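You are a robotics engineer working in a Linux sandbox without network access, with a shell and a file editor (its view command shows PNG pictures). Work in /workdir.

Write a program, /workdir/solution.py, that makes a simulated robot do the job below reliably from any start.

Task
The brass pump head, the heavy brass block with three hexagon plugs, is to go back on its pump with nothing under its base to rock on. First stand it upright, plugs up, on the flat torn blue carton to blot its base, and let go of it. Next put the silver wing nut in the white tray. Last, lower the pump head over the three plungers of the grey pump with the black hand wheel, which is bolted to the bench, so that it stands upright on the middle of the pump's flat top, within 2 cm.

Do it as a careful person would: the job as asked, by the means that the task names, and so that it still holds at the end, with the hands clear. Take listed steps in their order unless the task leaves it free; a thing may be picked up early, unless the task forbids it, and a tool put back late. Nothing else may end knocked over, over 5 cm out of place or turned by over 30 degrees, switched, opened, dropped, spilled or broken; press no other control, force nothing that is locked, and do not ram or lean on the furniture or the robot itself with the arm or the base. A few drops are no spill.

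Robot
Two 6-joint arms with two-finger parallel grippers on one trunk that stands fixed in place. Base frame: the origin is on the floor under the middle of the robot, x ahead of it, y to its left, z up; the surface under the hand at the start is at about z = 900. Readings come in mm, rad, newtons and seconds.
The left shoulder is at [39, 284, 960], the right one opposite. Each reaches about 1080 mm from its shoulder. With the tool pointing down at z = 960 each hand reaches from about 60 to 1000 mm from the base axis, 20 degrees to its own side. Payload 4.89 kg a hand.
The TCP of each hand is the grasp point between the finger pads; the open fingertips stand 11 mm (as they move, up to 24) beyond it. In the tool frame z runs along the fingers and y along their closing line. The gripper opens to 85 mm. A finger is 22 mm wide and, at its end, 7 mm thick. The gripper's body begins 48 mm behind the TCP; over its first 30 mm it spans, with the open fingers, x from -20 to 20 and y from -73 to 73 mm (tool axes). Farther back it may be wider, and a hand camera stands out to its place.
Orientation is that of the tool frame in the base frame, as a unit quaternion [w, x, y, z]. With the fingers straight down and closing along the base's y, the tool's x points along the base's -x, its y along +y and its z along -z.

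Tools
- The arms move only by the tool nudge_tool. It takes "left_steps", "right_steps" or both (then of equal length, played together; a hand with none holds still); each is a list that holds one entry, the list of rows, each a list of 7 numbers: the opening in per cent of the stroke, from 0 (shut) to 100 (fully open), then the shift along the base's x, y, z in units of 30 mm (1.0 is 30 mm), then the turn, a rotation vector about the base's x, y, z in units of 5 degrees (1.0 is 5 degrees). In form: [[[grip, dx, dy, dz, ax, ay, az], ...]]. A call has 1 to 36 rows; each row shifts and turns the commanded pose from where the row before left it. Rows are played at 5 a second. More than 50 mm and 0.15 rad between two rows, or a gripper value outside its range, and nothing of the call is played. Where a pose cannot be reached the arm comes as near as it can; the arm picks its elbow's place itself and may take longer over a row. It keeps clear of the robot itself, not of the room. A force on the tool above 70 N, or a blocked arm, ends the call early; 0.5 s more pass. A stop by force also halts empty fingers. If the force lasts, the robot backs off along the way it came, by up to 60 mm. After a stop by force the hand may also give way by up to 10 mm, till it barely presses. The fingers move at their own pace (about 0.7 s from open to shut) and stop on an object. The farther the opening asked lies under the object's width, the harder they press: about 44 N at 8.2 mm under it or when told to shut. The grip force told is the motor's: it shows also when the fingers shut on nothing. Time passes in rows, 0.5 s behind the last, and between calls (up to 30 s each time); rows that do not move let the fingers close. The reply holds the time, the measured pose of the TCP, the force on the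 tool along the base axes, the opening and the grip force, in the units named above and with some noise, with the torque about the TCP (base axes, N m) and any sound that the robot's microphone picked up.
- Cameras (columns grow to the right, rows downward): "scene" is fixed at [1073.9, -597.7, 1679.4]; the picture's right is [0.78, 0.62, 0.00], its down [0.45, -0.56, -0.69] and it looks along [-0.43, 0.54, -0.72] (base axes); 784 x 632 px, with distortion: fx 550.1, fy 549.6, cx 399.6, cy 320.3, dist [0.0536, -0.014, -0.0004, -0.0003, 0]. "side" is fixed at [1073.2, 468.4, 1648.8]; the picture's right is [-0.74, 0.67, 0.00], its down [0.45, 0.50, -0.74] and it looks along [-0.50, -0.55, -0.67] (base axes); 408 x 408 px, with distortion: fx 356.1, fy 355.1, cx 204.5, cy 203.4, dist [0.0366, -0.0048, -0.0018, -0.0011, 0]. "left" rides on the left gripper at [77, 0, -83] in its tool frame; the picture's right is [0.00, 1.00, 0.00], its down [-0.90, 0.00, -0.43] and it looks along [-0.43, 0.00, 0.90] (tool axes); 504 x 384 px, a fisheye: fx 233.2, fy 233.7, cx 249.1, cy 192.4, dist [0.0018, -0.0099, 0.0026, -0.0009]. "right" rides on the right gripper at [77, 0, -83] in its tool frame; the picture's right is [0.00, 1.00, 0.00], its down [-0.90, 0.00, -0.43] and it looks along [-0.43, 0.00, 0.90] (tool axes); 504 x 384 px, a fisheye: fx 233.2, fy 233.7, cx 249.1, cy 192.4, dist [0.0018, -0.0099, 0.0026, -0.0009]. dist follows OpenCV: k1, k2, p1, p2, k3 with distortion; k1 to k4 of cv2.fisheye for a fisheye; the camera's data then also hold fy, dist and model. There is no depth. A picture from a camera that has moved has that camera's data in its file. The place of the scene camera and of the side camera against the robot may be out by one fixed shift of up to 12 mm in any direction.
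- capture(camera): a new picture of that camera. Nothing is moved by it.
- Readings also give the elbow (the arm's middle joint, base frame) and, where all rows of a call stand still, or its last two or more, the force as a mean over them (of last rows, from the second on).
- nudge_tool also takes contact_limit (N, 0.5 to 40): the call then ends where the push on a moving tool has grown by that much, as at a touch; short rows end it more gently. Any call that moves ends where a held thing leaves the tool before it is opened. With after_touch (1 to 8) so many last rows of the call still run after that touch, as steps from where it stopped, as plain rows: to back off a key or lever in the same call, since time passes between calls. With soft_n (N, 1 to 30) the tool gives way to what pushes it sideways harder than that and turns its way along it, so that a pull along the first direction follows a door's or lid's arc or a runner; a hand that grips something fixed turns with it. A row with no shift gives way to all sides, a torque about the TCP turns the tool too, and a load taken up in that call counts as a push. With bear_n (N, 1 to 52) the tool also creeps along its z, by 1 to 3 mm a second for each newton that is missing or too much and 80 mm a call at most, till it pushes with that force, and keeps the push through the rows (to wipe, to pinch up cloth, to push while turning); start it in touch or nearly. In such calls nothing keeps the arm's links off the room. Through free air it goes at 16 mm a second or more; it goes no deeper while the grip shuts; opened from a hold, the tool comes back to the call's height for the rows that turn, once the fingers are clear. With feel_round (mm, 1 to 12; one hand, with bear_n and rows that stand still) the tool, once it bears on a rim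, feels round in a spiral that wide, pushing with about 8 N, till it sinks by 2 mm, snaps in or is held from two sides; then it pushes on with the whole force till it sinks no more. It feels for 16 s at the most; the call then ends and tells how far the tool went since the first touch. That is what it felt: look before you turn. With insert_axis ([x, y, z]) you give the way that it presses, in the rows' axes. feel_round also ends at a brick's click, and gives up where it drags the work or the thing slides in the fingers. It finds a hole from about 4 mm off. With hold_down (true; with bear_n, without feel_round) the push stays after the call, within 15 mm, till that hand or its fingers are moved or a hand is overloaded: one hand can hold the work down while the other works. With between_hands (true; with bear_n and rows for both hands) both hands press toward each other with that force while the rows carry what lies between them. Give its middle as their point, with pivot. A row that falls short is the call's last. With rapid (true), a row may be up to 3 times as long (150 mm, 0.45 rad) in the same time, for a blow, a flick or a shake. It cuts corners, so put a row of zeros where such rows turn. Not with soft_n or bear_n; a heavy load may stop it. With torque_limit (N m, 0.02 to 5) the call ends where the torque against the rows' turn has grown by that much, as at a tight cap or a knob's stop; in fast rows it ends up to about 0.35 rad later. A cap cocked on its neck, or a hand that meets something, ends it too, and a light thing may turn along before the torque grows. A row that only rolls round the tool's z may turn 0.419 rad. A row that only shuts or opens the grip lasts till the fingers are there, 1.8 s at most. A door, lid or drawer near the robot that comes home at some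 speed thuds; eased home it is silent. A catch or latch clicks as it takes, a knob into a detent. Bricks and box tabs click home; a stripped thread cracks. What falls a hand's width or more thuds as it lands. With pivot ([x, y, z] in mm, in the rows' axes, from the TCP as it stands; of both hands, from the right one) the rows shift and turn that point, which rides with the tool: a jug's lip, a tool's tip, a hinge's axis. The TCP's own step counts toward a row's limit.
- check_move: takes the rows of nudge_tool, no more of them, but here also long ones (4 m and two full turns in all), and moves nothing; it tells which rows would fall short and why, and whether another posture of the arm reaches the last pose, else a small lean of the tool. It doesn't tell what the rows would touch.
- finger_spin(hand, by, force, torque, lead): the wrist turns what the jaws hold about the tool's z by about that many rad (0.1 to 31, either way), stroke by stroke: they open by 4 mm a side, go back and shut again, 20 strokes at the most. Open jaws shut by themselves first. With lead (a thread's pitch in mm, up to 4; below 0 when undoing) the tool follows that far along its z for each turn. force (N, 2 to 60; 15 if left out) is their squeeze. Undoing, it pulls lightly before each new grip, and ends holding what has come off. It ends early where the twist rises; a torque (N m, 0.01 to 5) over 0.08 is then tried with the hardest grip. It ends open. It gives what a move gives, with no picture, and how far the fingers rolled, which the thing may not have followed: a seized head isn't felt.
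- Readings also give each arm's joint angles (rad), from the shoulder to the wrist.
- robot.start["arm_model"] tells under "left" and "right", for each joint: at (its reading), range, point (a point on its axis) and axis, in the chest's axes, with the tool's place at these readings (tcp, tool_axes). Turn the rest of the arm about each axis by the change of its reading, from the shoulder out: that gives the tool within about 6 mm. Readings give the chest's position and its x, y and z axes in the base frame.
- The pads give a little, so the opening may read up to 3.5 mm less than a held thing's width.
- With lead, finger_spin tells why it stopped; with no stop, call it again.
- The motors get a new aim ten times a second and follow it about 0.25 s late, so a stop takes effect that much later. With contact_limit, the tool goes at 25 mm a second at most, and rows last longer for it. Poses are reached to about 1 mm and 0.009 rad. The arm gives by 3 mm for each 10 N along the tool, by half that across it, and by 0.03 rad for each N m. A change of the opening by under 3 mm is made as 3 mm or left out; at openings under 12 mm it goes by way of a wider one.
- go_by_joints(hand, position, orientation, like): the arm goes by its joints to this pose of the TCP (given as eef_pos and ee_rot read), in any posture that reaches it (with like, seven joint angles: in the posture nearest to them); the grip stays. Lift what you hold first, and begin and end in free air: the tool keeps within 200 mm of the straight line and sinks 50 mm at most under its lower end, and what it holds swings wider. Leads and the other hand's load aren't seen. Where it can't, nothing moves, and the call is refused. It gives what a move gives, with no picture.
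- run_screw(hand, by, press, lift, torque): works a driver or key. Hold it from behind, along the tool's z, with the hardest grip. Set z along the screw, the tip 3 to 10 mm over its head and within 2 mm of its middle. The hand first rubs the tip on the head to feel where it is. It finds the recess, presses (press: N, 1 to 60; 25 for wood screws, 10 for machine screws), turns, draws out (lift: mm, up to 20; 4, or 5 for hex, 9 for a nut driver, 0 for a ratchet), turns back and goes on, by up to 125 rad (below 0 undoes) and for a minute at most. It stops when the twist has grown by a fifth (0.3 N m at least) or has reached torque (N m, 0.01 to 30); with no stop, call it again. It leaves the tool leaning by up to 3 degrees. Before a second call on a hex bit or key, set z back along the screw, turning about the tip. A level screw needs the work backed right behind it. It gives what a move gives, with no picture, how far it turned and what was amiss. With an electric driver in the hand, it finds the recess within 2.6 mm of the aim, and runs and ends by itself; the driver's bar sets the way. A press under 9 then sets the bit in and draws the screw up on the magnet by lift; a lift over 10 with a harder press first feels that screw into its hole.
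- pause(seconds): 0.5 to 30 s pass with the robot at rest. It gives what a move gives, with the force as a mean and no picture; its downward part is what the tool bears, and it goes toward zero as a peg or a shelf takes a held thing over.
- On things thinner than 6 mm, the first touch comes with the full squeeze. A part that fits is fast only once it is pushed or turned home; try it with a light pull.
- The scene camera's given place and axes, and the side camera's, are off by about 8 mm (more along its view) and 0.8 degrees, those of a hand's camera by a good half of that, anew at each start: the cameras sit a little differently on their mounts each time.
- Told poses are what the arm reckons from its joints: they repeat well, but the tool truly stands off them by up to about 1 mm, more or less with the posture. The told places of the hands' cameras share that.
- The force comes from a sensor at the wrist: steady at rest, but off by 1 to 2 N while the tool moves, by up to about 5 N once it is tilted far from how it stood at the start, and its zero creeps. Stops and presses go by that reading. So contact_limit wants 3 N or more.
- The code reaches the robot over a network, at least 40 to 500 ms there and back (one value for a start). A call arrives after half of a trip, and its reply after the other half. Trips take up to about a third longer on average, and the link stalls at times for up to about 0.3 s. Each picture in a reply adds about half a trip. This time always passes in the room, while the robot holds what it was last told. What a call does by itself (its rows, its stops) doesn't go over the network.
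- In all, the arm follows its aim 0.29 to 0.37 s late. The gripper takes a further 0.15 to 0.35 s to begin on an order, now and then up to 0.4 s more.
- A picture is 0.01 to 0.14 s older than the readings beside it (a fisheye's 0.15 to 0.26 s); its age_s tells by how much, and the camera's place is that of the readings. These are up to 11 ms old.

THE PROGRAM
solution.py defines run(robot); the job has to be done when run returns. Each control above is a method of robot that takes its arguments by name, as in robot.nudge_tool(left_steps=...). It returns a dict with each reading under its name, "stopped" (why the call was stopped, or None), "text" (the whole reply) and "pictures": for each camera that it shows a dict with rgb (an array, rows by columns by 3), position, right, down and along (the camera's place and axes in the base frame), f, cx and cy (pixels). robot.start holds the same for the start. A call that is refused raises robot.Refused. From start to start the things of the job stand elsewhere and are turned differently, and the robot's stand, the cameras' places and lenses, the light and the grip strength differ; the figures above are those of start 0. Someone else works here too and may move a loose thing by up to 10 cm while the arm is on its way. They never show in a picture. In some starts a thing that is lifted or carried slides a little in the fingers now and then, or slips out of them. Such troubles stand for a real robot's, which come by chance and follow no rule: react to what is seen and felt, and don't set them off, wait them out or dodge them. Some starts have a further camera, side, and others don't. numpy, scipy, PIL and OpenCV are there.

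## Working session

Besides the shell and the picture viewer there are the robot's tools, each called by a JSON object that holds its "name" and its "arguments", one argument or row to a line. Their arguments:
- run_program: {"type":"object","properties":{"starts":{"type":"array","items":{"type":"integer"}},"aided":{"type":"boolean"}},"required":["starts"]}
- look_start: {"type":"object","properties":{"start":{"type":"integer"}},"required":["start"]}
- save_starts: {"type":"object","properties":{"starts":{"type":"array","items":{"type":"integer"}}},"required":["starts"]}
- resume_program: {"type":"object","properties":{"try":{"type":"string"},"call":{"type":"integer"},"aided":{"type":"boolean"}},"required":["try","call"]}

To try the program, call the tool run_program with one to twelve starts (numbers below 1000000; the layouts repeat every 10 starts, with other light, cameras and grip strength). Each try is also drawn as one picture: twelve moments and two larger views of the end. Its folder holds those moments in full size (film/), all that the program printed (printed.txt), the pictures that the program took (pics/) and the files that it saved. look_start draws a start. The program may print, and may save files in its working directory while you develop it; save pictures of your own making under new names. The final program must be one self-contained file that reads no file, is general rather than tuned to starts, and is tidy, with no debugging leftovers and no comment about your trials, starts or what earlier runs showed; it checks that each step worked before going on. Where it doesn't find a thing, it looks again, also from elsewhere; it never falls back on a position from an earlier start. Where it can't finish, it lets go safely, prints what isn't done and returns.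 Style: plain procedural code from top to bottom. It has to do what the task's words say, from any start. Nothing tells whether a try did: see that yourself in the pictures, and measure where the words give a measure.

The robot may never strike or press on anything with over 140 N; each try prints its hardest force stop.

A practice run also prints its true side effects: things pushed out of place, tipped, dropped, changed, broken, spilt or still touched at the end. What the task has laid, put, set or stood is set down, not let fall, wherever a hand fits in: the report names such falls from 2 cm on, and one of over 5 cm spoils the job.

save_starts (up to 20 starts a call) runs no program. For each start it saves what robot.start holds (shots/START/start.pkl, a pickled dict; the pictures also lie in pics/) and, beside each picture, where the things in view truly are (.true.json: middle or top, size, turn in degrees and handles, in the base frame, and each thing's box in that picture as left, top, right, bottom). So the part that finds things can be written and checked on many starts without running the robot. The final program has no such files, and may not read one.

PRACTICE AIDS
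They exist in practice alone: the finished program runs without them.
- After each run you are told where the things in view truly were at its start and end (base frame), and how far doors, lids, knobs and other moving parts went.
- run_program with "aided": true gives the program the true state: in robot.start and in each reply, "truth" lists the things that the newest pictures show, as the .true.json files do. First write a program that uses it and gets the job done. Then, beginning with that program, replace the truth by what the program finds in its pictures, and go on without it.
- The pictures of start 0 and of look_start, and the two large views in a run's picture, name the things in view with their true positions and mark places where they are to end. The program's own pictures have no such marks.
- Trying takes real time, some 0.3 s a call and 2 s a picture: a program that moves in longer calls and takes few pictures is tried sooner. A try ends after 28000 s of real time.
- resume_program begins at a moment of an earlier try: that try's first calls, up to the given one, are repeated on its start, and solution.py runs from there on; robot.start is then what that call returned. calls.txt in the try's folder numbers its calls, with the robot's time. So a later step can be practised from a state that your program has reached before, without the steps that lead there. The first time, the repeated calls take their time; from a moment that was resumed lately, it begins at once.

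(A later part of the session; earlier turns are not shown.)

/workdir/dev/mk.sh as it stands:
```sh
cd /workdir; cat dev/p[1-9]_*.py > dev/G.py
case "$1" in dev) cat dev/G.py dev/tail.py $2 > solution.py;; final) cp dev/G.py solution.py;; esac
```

```bash
cd /workdir && sh dev/mk.sh final && wc -l solution.py && cat dev/p3_move.py
```

```text
1258 solution.py


# ---------------------------------------------------------------- moving the arms

def tool(point, heading, lean):
    """A tool pose with the fingers down, leaning forward along the heading; the camera trails."""
    return placed(point, heading) @ turn('y', 180 - lean)


def arm_base(hand):
    return np.array([60, 420 * SIDE[hand], 960])


def azimuth(hand, point):
    x, y = point[:2] - arm_base(hand)[:2]
    return np.degrees(np.arctan2(y, x))


def twist(hand, pose):
    """How far the tool is turned from heading straight away from its arm's base."""
    return wrapped(np.degrees(np.arctan2(-pose[0, 1], pose[1, 1])) - azimuth(hand, pose[:3, 3]))


def reachable(hand, pose):
    wrist = pose[:3, 3] - 242 * pose[:3, 2] - arm_base(hand)
    swing = np.arctan2(wrist[1], wrist[0]) + SIDE[hand] * np.arcsin(min(134 / np.hypot(*wrist[:2]), 1))
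    axis = np.array([-np.sin(swing), np.cos(swing), 0])
    span = np.linalg.norm(wrist - 100 * unit(np.cross(pose[:3, 2], axis)) + 134 * SIDE[hand] * axis)
    return span < 808 and abs(twist(hand, pose)) < 145


def hand_points(width):
    """Points on the outside of a hand and its camera, in the tool's axes."""
    solids = gripper_solids(width)
    return np.concatenate(solids + [solids[0] * [0, 1, 1], solids[1] * [0, 1, 1], HAND_CAMERA])


def gaps(points, head=None):
    """For the pump's parts, and the head if given: how far points are beside each and under its top."""
    boxes = [(state['pump'], *box) for box in PUMP_BOXES if 'pump' in state]
    for pose, first, last, half, top in boxes + ([] if head is None else [(head, -66, 66, 29, 57)]):
        x, y, z = apply(np.linalg.inv(pose), points).T
        yield np.hypot(x - np.clip(x, first, last), y - np.clip(y, -half, half)), top - z


def touches(points, margin, head=None):
    return any(np.any((beside < margin) & (under > 0)) for beside, under in gaps(points, head))


def passable(hand, pose, body, height, margin):
    """The pose, raised till the body's points clear the bench and what stands on it, and drawn into reach."""
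    for _ in range(40):
        points = apply(pose, body)
        rises = [under + margin - 2.5 * np.maximum(beside - margin - 2, 0)
                 for beside, under in gaps(points, state.get('head'))]
        clear = raised(pose, max(0, np.max([BENCH + height - points[:, 2], *rises])))
        if reachable(hand, clear):
            break
        pose = shift(*6 * unit((arm_base(hand) - pose[:3, 3]) * [1, 1, 0])) @ pose
    return clear


def sweep(hand, start, end, via=()):
    """Closely spaced tool poses from start to end, turning the way that the wrist allows."""
    corners = np.array([start[:3, 3], *via, end[:3, 3]])
    way = np.r_[0, np.cumsum(np.linalg.norm(np.diff(corners, axis=0), axis=1) + 1e-6)]
    first, last = (azimuth(hand, pose[:3, 3]) + twist(hand, pose) for pose in (start, end))
    rest = turn('z', -first) @ start
    tilt = turn_between(rest, turn('z', -last) @ end)
    poses = []
    for share in np.linspace(0, 1, 2 + int(max(way[-1] / 24, abs(last - first) / 7))):
        pose = turn('z', first + share * (last - first)) @ nudged(np.eye(4), [0, 0, 0, *share * tilt]) @ rest
        pose[:3, 3] = [np.interp(share * way[-1], way, values) for values in corners.T]
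        poses.append(pose)
    return poses


def turn_between(start, end):
    return Rotation.from_matrix(end[:3, :3] @ start[:3, :3].T).as_rotvec(degrees=True)


def follow(hand, poses, step=28, **limits):
    """Go through tool poses in rows of at most step mm; true if nothing stopped the hand."""
    rows, now = [], where(hand)
    for pose in poses:
        change = np.r_[pose[:3, 3] - now[:3, 3], turn_between(now, pose)]
        count = int(max(np.linalg.norm(change[:3]) / step, np.linalg.norm(change[3:]) / 8)) + 1
        rows += [[state['grip'][hand], *(change / count / [30, 30, 30, 5, 5, 5]).tolist()]] * count
        now = pose
    rows.append([state['grip'][hand]] + [0] * 6)
    for first in range(0, len(rows), 36):
        if call('nudge_tool', **{hand + '_steps': [rows[first:first + 36]]}, **limits)['stopped']:
            return False
    return True


def settled_opening(hand):
    """The opening, once the fingers have had time to follow a thing that slipped."""
    if state['reading']['stopped']:
        call('pause', seconds=0.8)
    return opening(hand)


def set_fingers(hand, width):
    state['grip'][hand] = min(width / 0.85, 100)
    call('nudge_tool', **{hand + '_steps': [[[state['grip'][hand]] + [0] * 6] * 4]})


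def travel(hand, goal, width=85):
    """Take an empty hand over everything to the goal, or as near to it as is clear."""
    state['grip'][hand] = min(width / 0.85, 100)
    body = np.r_[hand_points(85), hand_points(0)]
    for height in (75, 260):
        if follow(hand, [passable(hand, pose, body, height, 20) for pose in sweep(hand, where(hand), goal)], 40):
            return
    raise RuntimeError(f"the {hand} hand was stopped on its way: {state['reading']['stopped']}")


def park(hand):
    goal = tool([380, 560 * SIDE[hand], 1200], 0, 0)
    if apart(where(hand), goal) > 20:
        travel(hand, goal)


def use(hand):
    """Get the other hand out of this one's way."""
    park('left' if hand == 'right' else 'right')


def cells_of(points):
    return tuple(np.moveaxis(np.int32((points[..., :2] - AREA[:2] + AREA_HALF) / 4).clip(0, AREA_HALF // 2), -1, 0))


def detour(start, end, radius):
    """The level corners of the way that takes a load of this radius over the least clutter."""
    risk = 1 + 30 * ndimage.gaussian_filter(state['clutter'], radius / 7)
    aside = np.arange(-240, 241, 10)[:, None] * unit(end - start) @ [[0, 1], [-1, 0]]
    bounds = np.minimum(start, end) - [110, 40], np.maximum(start, end) + [20, 40]
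    stages = np.linspace(start, end, 2 + int(np.linalg.norm(end - start) / 50))[1:-1]
    costs, ways = np.zeros(1), start[None, None]
    for choices in [np.clip(stage + aside, *bounds) for stage in stages] + [end[None]]:
        legs = np.linspace(ways[:, -1, None], choices[None], 9)
        totals = costs[:, None] + risk[cells_of(legs)].mean(0) * np.linalg.norm(legs[-1] - legs[0], axis=-1)
        costs, ways = totals.min(0), np.concatenate([ways[totals.argmin(0)], choices[:, None]], 1)
    return ways[0, 1:-1]


def route(hand, goal, load, height, margin):
    """Tool poses that carry a load (points in the tool's axes) low over the bench to above the goal."""
    start, body = where(hand), np.r_[load, hand_points(opening(hand))]
    corners = detour(start[:2, 3], goal[:2, 3], np.ptp(load, axis=0).max() / 4 + 25)
    ends = [raised(pose, BENCH - pose[2, 3]) for pose in (start, goal)]
    poses = sweep(hand, *ends, [(x, y, BENCH) for x, y in corners])
    return [passable(hand, pose, body, height, margin) for pose in poses]


# ---------------------------------------------------------------- looking

def viewpoint(hand, point, distance, swing, least_lean):
    """A tool pose from which the hand's camera looks at a point, as steeply as the arm allows."""
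    for lean in range(least_lean, 50, 5):
        pose = tool([0, 0, 0], azimuth(hand, point) + swing, lean)
        pose[:3, 3] = point - apply(pose, CAMERA_PLACE + distance * CAMERA_AXIS)
        if reachable(hand, pose):
            break
    return pose


def look_at(hand, point, distance, swing=0, least_lean=-15):
    use(hand)
    travel(hand, viewpoint(hand, np.asarray(point, float), distance, swing, least_lean))
    state['view'] = capture(hand)
    return state['view']


def nearer_hand(point):
    return min(SIDE, key=lambda hand: np.linalg.norm(point[:2] - arm_base(hand)[:2]))


def survey(station):
    """Pictures of the whole working area from both hands and from the fixed cameras."""
    x, y, z, lean = STATIONS[station]
    for hand in sorted(SIDE, key=lambda hand: where(hand)[1, 3] * SIDE[hand]):
        travel(hand, tool([x, y * SIDE[hand], z], 0, lean))
    fixed_cameras = [name for name in state['robot'].start['pictures'] if name not in SIDE]
    state['survey'] = [capture(name) for name in [*SIDE, *fixed_cameras]]
    return state['survey']


def spot_from(spotter, guess, distance, swing, least_lean):
    place = guess[:3, 3]
    return best_of(spotter(look_at(nearer_hand(place), place, distance, swing, least_lean), place, 130))


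def likely_places(spotter):
    """Places at which wide pictures show a thing, best first; surveys anew when they run out.

    A doubtful place is first seen from high up, as something tall may stand there.
    """
    for station in (None, *range(len(STATIONS))):
        found = [[item for item in spotter(view, AREA, AREA_HALF) if item[0] > 0.4]
                 for view in (state['survey'] if station is None else survey(station))]
        ranked = [([best_of([item for item in items if apart(item[1], pose) < 45])[0] for items in found], pose)
                  for items in found for _, pose in sorted(items, key=lambda item: -item[0])]
        tried = []
        for scores, pose in sorted(ranked, key=lambda item: -np.sum(np.square(item[0]))):
            if len(tried) < 2 and sum(scores) > 0.5 and all(apart(pose, other) > 60 for other in tried):
                tried.append(pose)
                if sum(scores) > 1.4 or any(spot_from(spotter, pose, 350, *way)[0] > 0.45 for way in WAYS[:2]):
                    yield pose


def find(name, last=None):
    """A loose thing's pose from a close look: where it last was, else where wide pictures show it."""
    spotter, least = SPOTTERS[name]
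    for guess in itertools.chain([] if last is None else [last], likely_places(spotter)):
        for swing, least_lean in WAYS:
            score, pose = spot_from(spotter, guess, 230, swing, least_lean)
            if score > least and (apart(pose, guess) < 60 or swing):
                return pose
            if score > least / 2:
                guess = pose
            elif swing:
                break
    raise RuntimeError(f'the {name} was not found')


def find_pump():
    """The pump's pose from close looks with both hands, which also calibrate their cameras."""
    for rough in likely_places(spot_pump):
        sightings = []
        for hand in sorted(SIDE, key=lambda hand: hand != nearer_hand(rough[:3, 3])):
            wide = hand == nearer_hand(rough[:3, 3])
            for swing in (0, -85, 85) if wide else (0, -30, 30):
                view = look_at(hand, rough[:3, 3], 175, swing)
                score, pose = sight_pump(view, rough)
                if score > 0.45:
                    sightings.append((view, pose))
                    rough = placed([*pose[:2, 3], rough[2, 3]], yaw_of(pose))
            if len(sightings) < 2:
                break
        if len(sightings) > 3 and len({view['name'] for view, _ in sightings}) == 2:
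            return calibrate(sightings)
    raise RuntimeError('the pump was not found')


def clutter_map(views):
    """For each 4 mm square of the working area: 0 where it is bare, 1 at small things, 2 at the pump."""
    points, busy = grid(AREA + 4 * UP, AREA_HALF, 2), False
    for view in views:
        light, seen = (sample(view[layer], project(view, points)) for layer in ('light', 'valid'))
        busy |= (np.abs(light - ndimage.median_filter(light, 11)) > 0.13) & (ndimage.minimum_filter(seen, 13) > 0.99)
    pump = np.min([beside for beside, _ in gaps(points.reshape(-1, 3))], axis=0).reshape(busy.shape) < 15
    return np.float32(np.maximum(ndimage.maximum_filter(busy, 5), 2 * pump))[::2, ::2]


def newcomers(near):
    """Places on the bench near a pose where something small has turned up since the first survey, best first."""
    points, found = grid([*near[:2, 3], BENCH + 8], 220, 2), []
    for views in zip(state['first survey'], survey(0)):
        old, new = (fine_detail(sample(view['light'], project(view, points)), 1.2) for view in views)
        seen = ndimage.minimum_filter(sample(views[1]['valid'], project(views[1], points)), 7) > 0.99
        gain = cv2.GaussianBlur(((new - old) ** 2 - old ** 2) * seen, (0, 0), 5)
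        peaks = (gain == ndimage.maximum_filter(gain, 25)) & (gain > 3e-4)
        found += zip(np.minimum(gain[peaks], 0.004) ** 0.5 * (1 + (views[0]['name'] in SIDE)), points[peaks])
    places = []
    for _, place in sorted(found, key=lambda item: -item[0] - sum(
            gain for gain, other in found if np.linalg.norm(other - item[1]) < 35)):
        x, y, _ = np.abs(apply(np.linalg.inv(state['head']), place))
        close = np.linalg.norm(place[:2] - near[:2, 3]) < 200
        if close and (x > 95 or y > 65) and all(np.linalg.norm(place - other) > 35 for other in places):
            places.append(place)
    return places


def level_at(place):
    """The height of what a small thing would lie on at a place."""
    tops = [('pump', 70, 34, DECK_HEIGHT), ('pump', 95, 65, 8), ('tray', 52, 37, 4), ('carton', 62, 38, 12)]
    for name, length, width, height in tops:
        if name in state and np.all(np.abs(apply(np.linalg.inv(state[name]), place)[:2]) < [length, width]):
            return BENCH + height
    return BENCH


def nut_places(last):
    """Where to look for the nut: on the pump, where the bench has changed, and all around its last place."""
    if apart(last, state['pump']) < 170:
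        yield state['pump'][:3, 3], 66
    for place in newcomers(last)[:5]:
        yield place, 34
    for x, y in itertools.product((0, -110, 110), repeat=2):
        yield last[:3, 3] + [x, y, 0], 65


def find_nut(last):
    """The nut's pose and three close views of it; the more places have been seen, the less proof it takes."""
    found = []
    for place, half in nut_places(last):
        place = np.array([*place[:2], level_at(place)])
        views = [look_at(nearer_hand(place), place, 170, swing) for swing in (-55, 0, 55)]
        found.append((*best_of(spot_nut(views, place, half)), views))
        if best_of(found)[0] > max(0.82 - 0.03 * len(found), 0.66):
            return best_of(found)[1:]
    raise RuntimeError('the wing nut was not found')


SPOTTERS = {'pump head': (spot_head, 0.62), 'carton': (spot_carton, 0.5),
            'empty tray': (spot_empty_tray, 0.62), 'tray': (spot_tray, 0.65)}
```

```bash
cd /workdir && cat dev/p4_job.py
```

```text
# ---------------------------------------------------------------- handling the head
# state['head'] is its pose while it stands; state['held'] is its pose in the tool's axes while it is held.

def strain(hand, grip, head):
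    """How awkward it is to take or leave the head at a pose with a grip (the tool in the head's axes)."""
    pose = head @ grip
    if reachable(hand, pose) and reachable(hand, raised(pose, 55)) and not touches(apply(pose, hand_points(62)), 6):
        return abs(twist(hand, pose)) / 10
    return np.inf


def plan_head(head, targets):
    """The easiest (cost, hand, grip, target) for moving the head to one of the (cost, pose) targets."""
    plans = [(np.inf, None, None, None)]
    for hand, heading, lean in itertools.product(SIDE, (0, 180), range(0, 50, 5)):
        grip = tool([0, 0, 53], heading, lean)
        taking = strain(hand, grip, head) + abs(lean - 10)
        if taking < np.inf:
            plans += [(taking + cost + strain(hand, grip, target), hand, grip, target) for cost, target in targets]
    return min(plans, key=lambda plan: plan[0])


def deck_targets():
    return [(0, state['pump']), (60, state['pump'] @ turn('z', 180))]


def carton_targets():
    """Ways to stand the head along the carton, each with the cost of taking it on to the pump."""
    targets = [(askew, state['carton'] @ turn('z', askew + end)) for askew in (0, -15, 15) for end in (0, 180)]
    return [(abs(askew) + min(plan_head(pose, deck_targets())[0], 200), pose) for askew, pose in targets]


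def held_head(hand):
    return where(hand) @ state['held']


def steer_head(hand, poses, step, **limits):
    """Take the held head through poses and measure how it lies in the fingers; true if it is still held."""
    follow(hand, [pose @ np.linalg.inv(state['held']) for pose in poses], step, **limits)
    stopped, head = state['reading']['stopped'], held_head(hand)
    if stopped and not limits and 'left the tool' not in stopped:
        raise RuntimeError('the pump head met something on its way')
    if settled_opening(hand) < 12:
        print('The pump head slipped out of the fingers.')
        over_pump = touches(apply(raised(head, -head[2, 3]), HEAD_BASE), 40)
        state['head'] = placed([*head[:2, 3], BENCH + over_pump * (DECK_HEIGHT + 25)], yaw_of(head))
        del state['held']
        return False
    if on_plug(hand):
        state['held'] = state['held'] @ shift(0, 0, min(fingertip_height() - 50, 0))
    state['view'] = capture(hand)
    score, head = track_head(state['view'], held_head(hand))
    if score > 0.55:
        state['held'] = np.linalg.inv(where(hand)) @ head
    return True


def on_plug(hand):
    return opening(hand) < 22.5


def fingertip_height():
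    """How far the fingertips are above the held head's base."""
    return apply(np.linalg.inv(state['held']), [0, 0, 23.5])[2]


def hangs_loosely(hand):
    """Whether the head has slid so far that a new grip would hold it better."""
    return not state['lifted by plug'] and (on_plug(hand) or fingertip_height() > 43)


def footprint(head, margin):
    """The squares of the clutter map under the head's base."""
    return cells_of(apply(head, grid(0, 0.5, 0.02) * [131 + 2 * margin, 57 + 2 * margin, 0]))


def hover_over_head(hand, grip):
    """Look at the standing head from just above the grip; true if it is there."""
    score, head = track_head(capture(hand), state['head'])
    if score > 0.62:
        state['head'] = head
    return score > 0.62


def pick_head(hand, grip):
    """Take the head by its middle tower and lift it; true if it is held.

    The lift is slow, so that fingers too weak for the round tower ride up and catch the flats of its plug.
    """
    use(hand)
    travel(hand, raised(state['head'] @ grip, 55), 62)
    if not hover_over_head(hand, grip):
        return False
    grasp = state['head'] @ grip
    if follow(hand, [raised(grasp, 50)]) and follow(hand, [grasp], 5, contact_limit=12):
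        set_fingers(hand, 0)
        score, head = track_head(capture(hand), state['head'])
        if score > 0.55 and 20 < opening(hand) < 30:
            state['held'] = np.linalg.inv(where(hand)) @ head
            state['taken from'], vacated = state.pop('head'), footprint(head, 24)
            state['clutter'][vacated] *= state['clutter'][vacated] > 1
            lifted = steer_head(hand, [head @ shift(0, 0, 32)], 2)
            state['lifted by plug'] = on_plug(hand)
            return lifted
        set_fingers(hand, 62)
    follow(hand, [raised(grasp, 55)], 12)
    return False


def carry_head(hand, target):
    """Carry the head to just above a target in short legs; false if it has to be taken anew."""
    for _ in range(20):
        head, held = held_head(hand), state['held']
        if hangs_loosely(hand) and not state['clutter'][footprint(head, 2)].any():
            print('The pump head has slid in the fingers and is set down for a new grip.')
            if lower_head(hand, placed([*head[:2, 3], BENCH], yaw_of(head))):
                release_head(hand)
            return False
        path = route(hand, target @ np.linalg.inv(held), apply(held, HEAD_BASE), 42, 20)
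        last = len(path) < 12
        if not steer_head(hand, [pose @ held for pose in (path if last else path[:8])], 25):
            return False
        if last and np.linalg.norm(where(hand)[:3, 3] - path[-1][:3, 3]) < 15:
            return True
    raise RuntimeError('the pump head could not be brought to its place')


def lower_head(hand, target):
    """Line the head up over the target and lower it till it bears; true if it is still held."""
    follow(hand, [raised(target, held_head(hand)[2, 3] - target[2, 3]) @ np.linalg.inv(state['held'])], 8)
    return steer_head(hand, [raised(target, -16)], 2, contact_limit=10)


def release_head(hand):
    """Open, rise, and look; true if the head stands where it was left."""
    state['head'] = held_head(hand)
    del state['held']
    set_fingers(hand, 62)
    follow(hand, [raised(where(hand), 55)], 12)
    state['view'] = capture(hand)
    score, head = track_head(state['view'], state['head'])
    if score > 0.6:
        state['head'] = head
    return score > 0.6


def put_head(hand, target):
    return carry_head(hand, target) and lower_head(hand, target) and release_head(hand)


def take_head(targets):
    """Find the head and plan its move: (hand, grip, target)."""
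    last = state.get('head')
    state['head'] = find('pump head', last)
    if last is None:
        state['head'] = by_fifth_hole([state['view']], state['head'], HEAD_HOLES[4])
    elif abs(wrapped(yaw_of(state['head']) - yaw_of(last))) > 90:
        state['head'] = state['head'] @ turn('z', 180)
    cost, *plan = plan_head(state['head'], targets)
    if cost == np.inf:
        raise RuntimeError('no grip on the pump head is in reach of both places')
    return plan


# ---------------------------------------------------------------- the three steps

def glimpse_carton(hand, target):
    """Hold the head beside the carton to see where that lies now; true if it was seen."""
    sides = [target @ shift(0, side, 0) for side in (-85, 85)]
    for stop in sorted(sides, key=lambda pose: apart(pose, held_head(hand)) + pose[0, 3]):
        if not carry_head(hand, stop):
            return False
        score, carton = best_of(spot_carton(state['view'], target[:3, 3], 130))
        if score > 0.5:
            state['carton'] = carton
            return True
    return False


def stands_on_carton():
    """Whether the head is upright at the carton's height, with the blue hidden under it."""
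    head = state['head']
    showing = np.mean(face(state['view'], 'blue', head, 182, 108) > 0.3) * 182 * 108
    return 7 < head[2, 3] - BENCH < 24 and tilt_of(head) < 10 and showing < 1500


def blot_head():
    state['carton'] = find('carton')
    for _ in range(ATTEMPTS):
        hand, grip, target = take_head(carton_targets())
        if not pick_head(hand, grip):
            continue
        seen = glimpse_carton(hand, target)
        if 'held' not in state:
            continue
        grip = np.linalg.inv(state['held'])
        cost, target = min(((cost + strain(hand, grip, pose) + abs(wrapped(yaw_of(pose) - yaw_of(target))), pose)
                            for cost, pose in carton_targets()), key=lambda item: item[0])
        if not seen or cost == np.inf:
            put_head(hand, state['taken from'])
            state['carton'] = find('carton', state['carton'])
        elif put_head(hand, target) and stands_on_carton():
            return
    raise RuntimeError('the pump head would not stay on the carton')


def crowding(views, place, width):
    """How much detail the close looks show where the open fingertips would come down about a place."""
    pads = [place @ shift(0, side * (width / 2 + 3), 0) for side in (-1, 1)]
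    return max(min(np.abs(fine_detail(face(view, 'light', pad, 44, 24, 40), 1.5))[8:-8, 8:-8].mean()
                   for view in views) for pad in pads)


def plan_nut(nut, views, missed):
    """The easiest grasp of the nut that is unlike the missed ones: (hand, grasp, width, lean)."""
    floor = max(level_at(nut[:3, 3]), apply(nut, np.concatenate(NUT))[:, 2].min() - 2)
    plans = []
    for hand, heading, lean in itertools.product(SIDE, range(0, 360, 45), range(0, 45, 10)):
        cost, width, middle = NUT_GRASPS[heading % 180]
        tips = [*apply(nut, [0, 0, middle])[:2], floor + 2.5 + 11 * np.sin(np.radians(lean))]
        grasp = tool(tips, yaw_of(nut) + heading, lean) @ shift(0, 0, -23.5)
        points = apply(grasp, np.r_[hand_points(width), hand_points(width - 16)])
        if reachable(hand, grasp) and reachable(hand, raised(grasp, 50)) and not touches(points, 3, state['head']):
            over_tray = tray_pose(hand, lean)
            cost += 2 * lean + abs(twist(hand, grasp)) / 10 + 100 * (not reachable(hand, over_tray))
            cost += 60 * sum(apart(grasp, other) < 15 and abs(grasp[:3, 1] @ other[:3, 1]) > 0.9 for other in missed)
            cost += 400 * (floor < BENCH + 20) * crowding(views, placed(tips, yaw_of(nut) + heading), width)
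            plans.append((-cost - abs(180 - tilt_of(over_tray) - lean), (hand, grasp, width, lean)))
    if not plans:
        raise RuntimeError('the wing nut lies where the fingers cannot take it')
    return best_of(plans)[1]


def tray_pose(hand, lean, beyond=0):
    """The tool with its fingertips 40 mm over the tray, leaning no more than it has to."""
    heading = azimuth(hand, state['tray'][:3, 3])
    tips = apply(placed([*state['tray'][:2, 3], BENCH + 40], heading), [beyond, 0, 0])
    poses = [tool(tips, heading, angle) @ shift(0, 0, -23.5) for angle in range(lean, 55, 5)]
    return next((pose for pose in poses if reachable(hand, raised(pose, 15))), poses[-1])


def holds_nut(hand):
    return settled_opening(hand) > 1.5


def pick_nut(hand, grasp, width):
    """Take the nut and lift it; true if it is held."""
    use(hand)
    travel(hand, raised(grasp, 45), width)
    follow(hand, [raised(grasp, 32)], 15)
    if not follow(hand, [grasp], 3, contact_limit=5):
        follow(hand, [raised(where(hand), 1.5)])
    if where(hand)[2, 3] < grasp[2, 3] + 9:
        set_fingers(hand, 0)
    if opening(hand) > width - 6:
        set_fingers(hand, width)
    follow(hand, [raised(grasp, 30)], 8)
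    return state['grip'][hand] == 0 and holds_nut(hand)


def carry_nut(hand, lean, load):
    """Bring the held nut over the tray, looking where that lies now; true if it got there.

    A nut that has slid down till the fingers have only its wings is carried that much higher.
    """
    def bring(goal, height):
        for _ in range(3):
            by_wings = opening(hand) < 7
            arrived = follow(hand, route(hand, goal, load + [0, 0, 22 * by_wings], height, 10), 25)
            if not holds_nut(hand) or arrived:
                break
        return holds_nut(hand)

    for height, beyond in ((34, 55), (34, 55), (90, 30), (34, 55), (150, 0), (34, 55)):
        aimed = state['tray']
        if not bring(tray_pose(hand, lean, beyond), height):
            return False
        score, tray = best_of(spot_tray(capture(hand), aimed[:3, 3], 130))
        if score > 0.55:
            state['tray'] = tray
            if apart(tray, aimed) < 25:
                return bring(tray_pose(hand, lean), 34)
    return False


def lay_nut(hand):
    """Lower the nut till it touches, open a little and rise."""
    tips = apply(where(hand), [0, 0, 23.5])
    follow(hand, [raised(where(hand), level_at(tips) - 8 - tips[2])], 2, contact_limit=5)
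    set_fingers(hand, opening(hand) + 9)
    follow(hand, [raised(where(hand), 45)], 12)


def nut_in_tray():
    state['tray'] = find('tray', state['tray'])
    middle = state['tray'][:3, 3]
    return contents(state['view'], state['tray'], 0.8) > 0.08 or any(
        contents(look_at(nearer_hand(middle), middle, 190, swing), state['tray'], 0.8) > 0.055 for swing in (-55, 55))


def put_nut_away():
    state['tray'] = find('empty tray')
    last, missed = state['pump'], []
    for _ in range(ATTEMPTS):
        last, views = find_nut(last)
        hand, grasp, width, lean = plan_nut(last, views, missed)
        held = np.linalg.inv(grasp) @ last
        if not pick_nut(hand, grasp, width):
            print('The wing nut is not in the fingers.')
            missed.append(grasp)
            continue
        carry_nut(hand, lean, apply(held, np.concatenate(NUT)))
        last = where(hand) @ held
        if holds_nut(hand):
            lay_nut(hand)
        else:
            print('The wing nut slipped out of the fingers.')
        if nut_in_tray():
            return
    raise RuntimeError('the wing nut would not stay in the fingers')


def sight_deck(hand, grip, target):
    """The target as this hand sees it in the posture in which it will bring the head."""
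    use(hand)
    travel(hand, raised(target @ grip, 55))
    score, deck = fit([capture(hand)], pump_features, target, [3, 3, 2, 0.1, 0.1, 1], (5, 3, 2))
    return placed(deck[:3, 3], yaw_of(deck)) if score > 0.45 and apart(deck, target) < 5 else target


def seated(head, deck, lean):
    return apart(head, deck) < 4.5 and head[2, 3] - deck[2, 3] < 3 and tilt_of(head) < lean


def lower_onto_plungers(hand, deck):
    """Lower the head till it sits flat on the deck, trying again a little aside if it catches."""
    for x, y in ((0, 0), (0, 0), (2, 0), (-2, 0), (0, 2), (0, -2)):
        if not lower_head(hand, deck @ shift(x, y, 0)):
            return False
        head = held_head(hand)
        if seated(head, deck, 3):
            return True
        print(f'The pump head caught {head[2, 3] - deck[2, 3]:.0f} mm above the deck.')
        if not steer_head(hand, [raised(head, 10)], 5):
            return False
    return False


def seat_head():
    for _ in range(ATTEMPTS):
        hand, grip, target = take_head(deck_targets())
        off_pump = apart(state['head'], target) > 110
        deck = sight_deck(hand, grip, target) if off_pump else target
        if pick_head(hand, grip) and carry_head(hand, deck) and lower_onto_plungers(hand, deck):
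            if release_head(hand) and seated(state['head'], deck, 2.5):
                return
        elif 'held' in state and steer_head(hand, [raised(held_head(hand), 30)], 8):
            put_head(hand, state['taken from' if off_pump else 'carton'])
    raise RuntimeError('the pump head would not seat on the pump')


def clear_hands():
    for hand in SIDE:
        park(hand)


def let_go():
    """Set down whatever a hand still holds, open it and rise."""
    for hand in SIDE:
        if state['grip'][hand] == 0 and opening(hand) > 2:
            follow(hand, [raised(where(hand), -160)], 5, contact_limit=8)
            set_fingers(hand, opening(hand) + 25)
            follow(hand, [raised(where(hand), 60)], 12)


def run(robot):
    state.clear()
    state.update({'robot': robot, 'reading': robot.start, 'mount': {}, 'bench colour': {},
                  'grip': dict.fromkeys(SIDE, 100)})
    steps = [('blotting the pump head on the carton', blot_head),
             ('putting the wing nut in the tray', put_nut_away),
             ('seating the pump head on the pump', seat_head),
             ('taking the hands clear', clear_hands)]
    try:
        state['first survey'] = survey(0)
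        state['pump'] = find_pump()
        state['clutter'] = clutter_map(state['first survey'][:2])
        while steps:
            steps[0][1]()
            print('Done:', steps.pop(0)[0])
    except (RuntimeError, robot.Refused) as trouble:
        print(f'Stopped, as {trouble}. Not done:', '; '.join(name for name, _ in steps))
        let_go()
```

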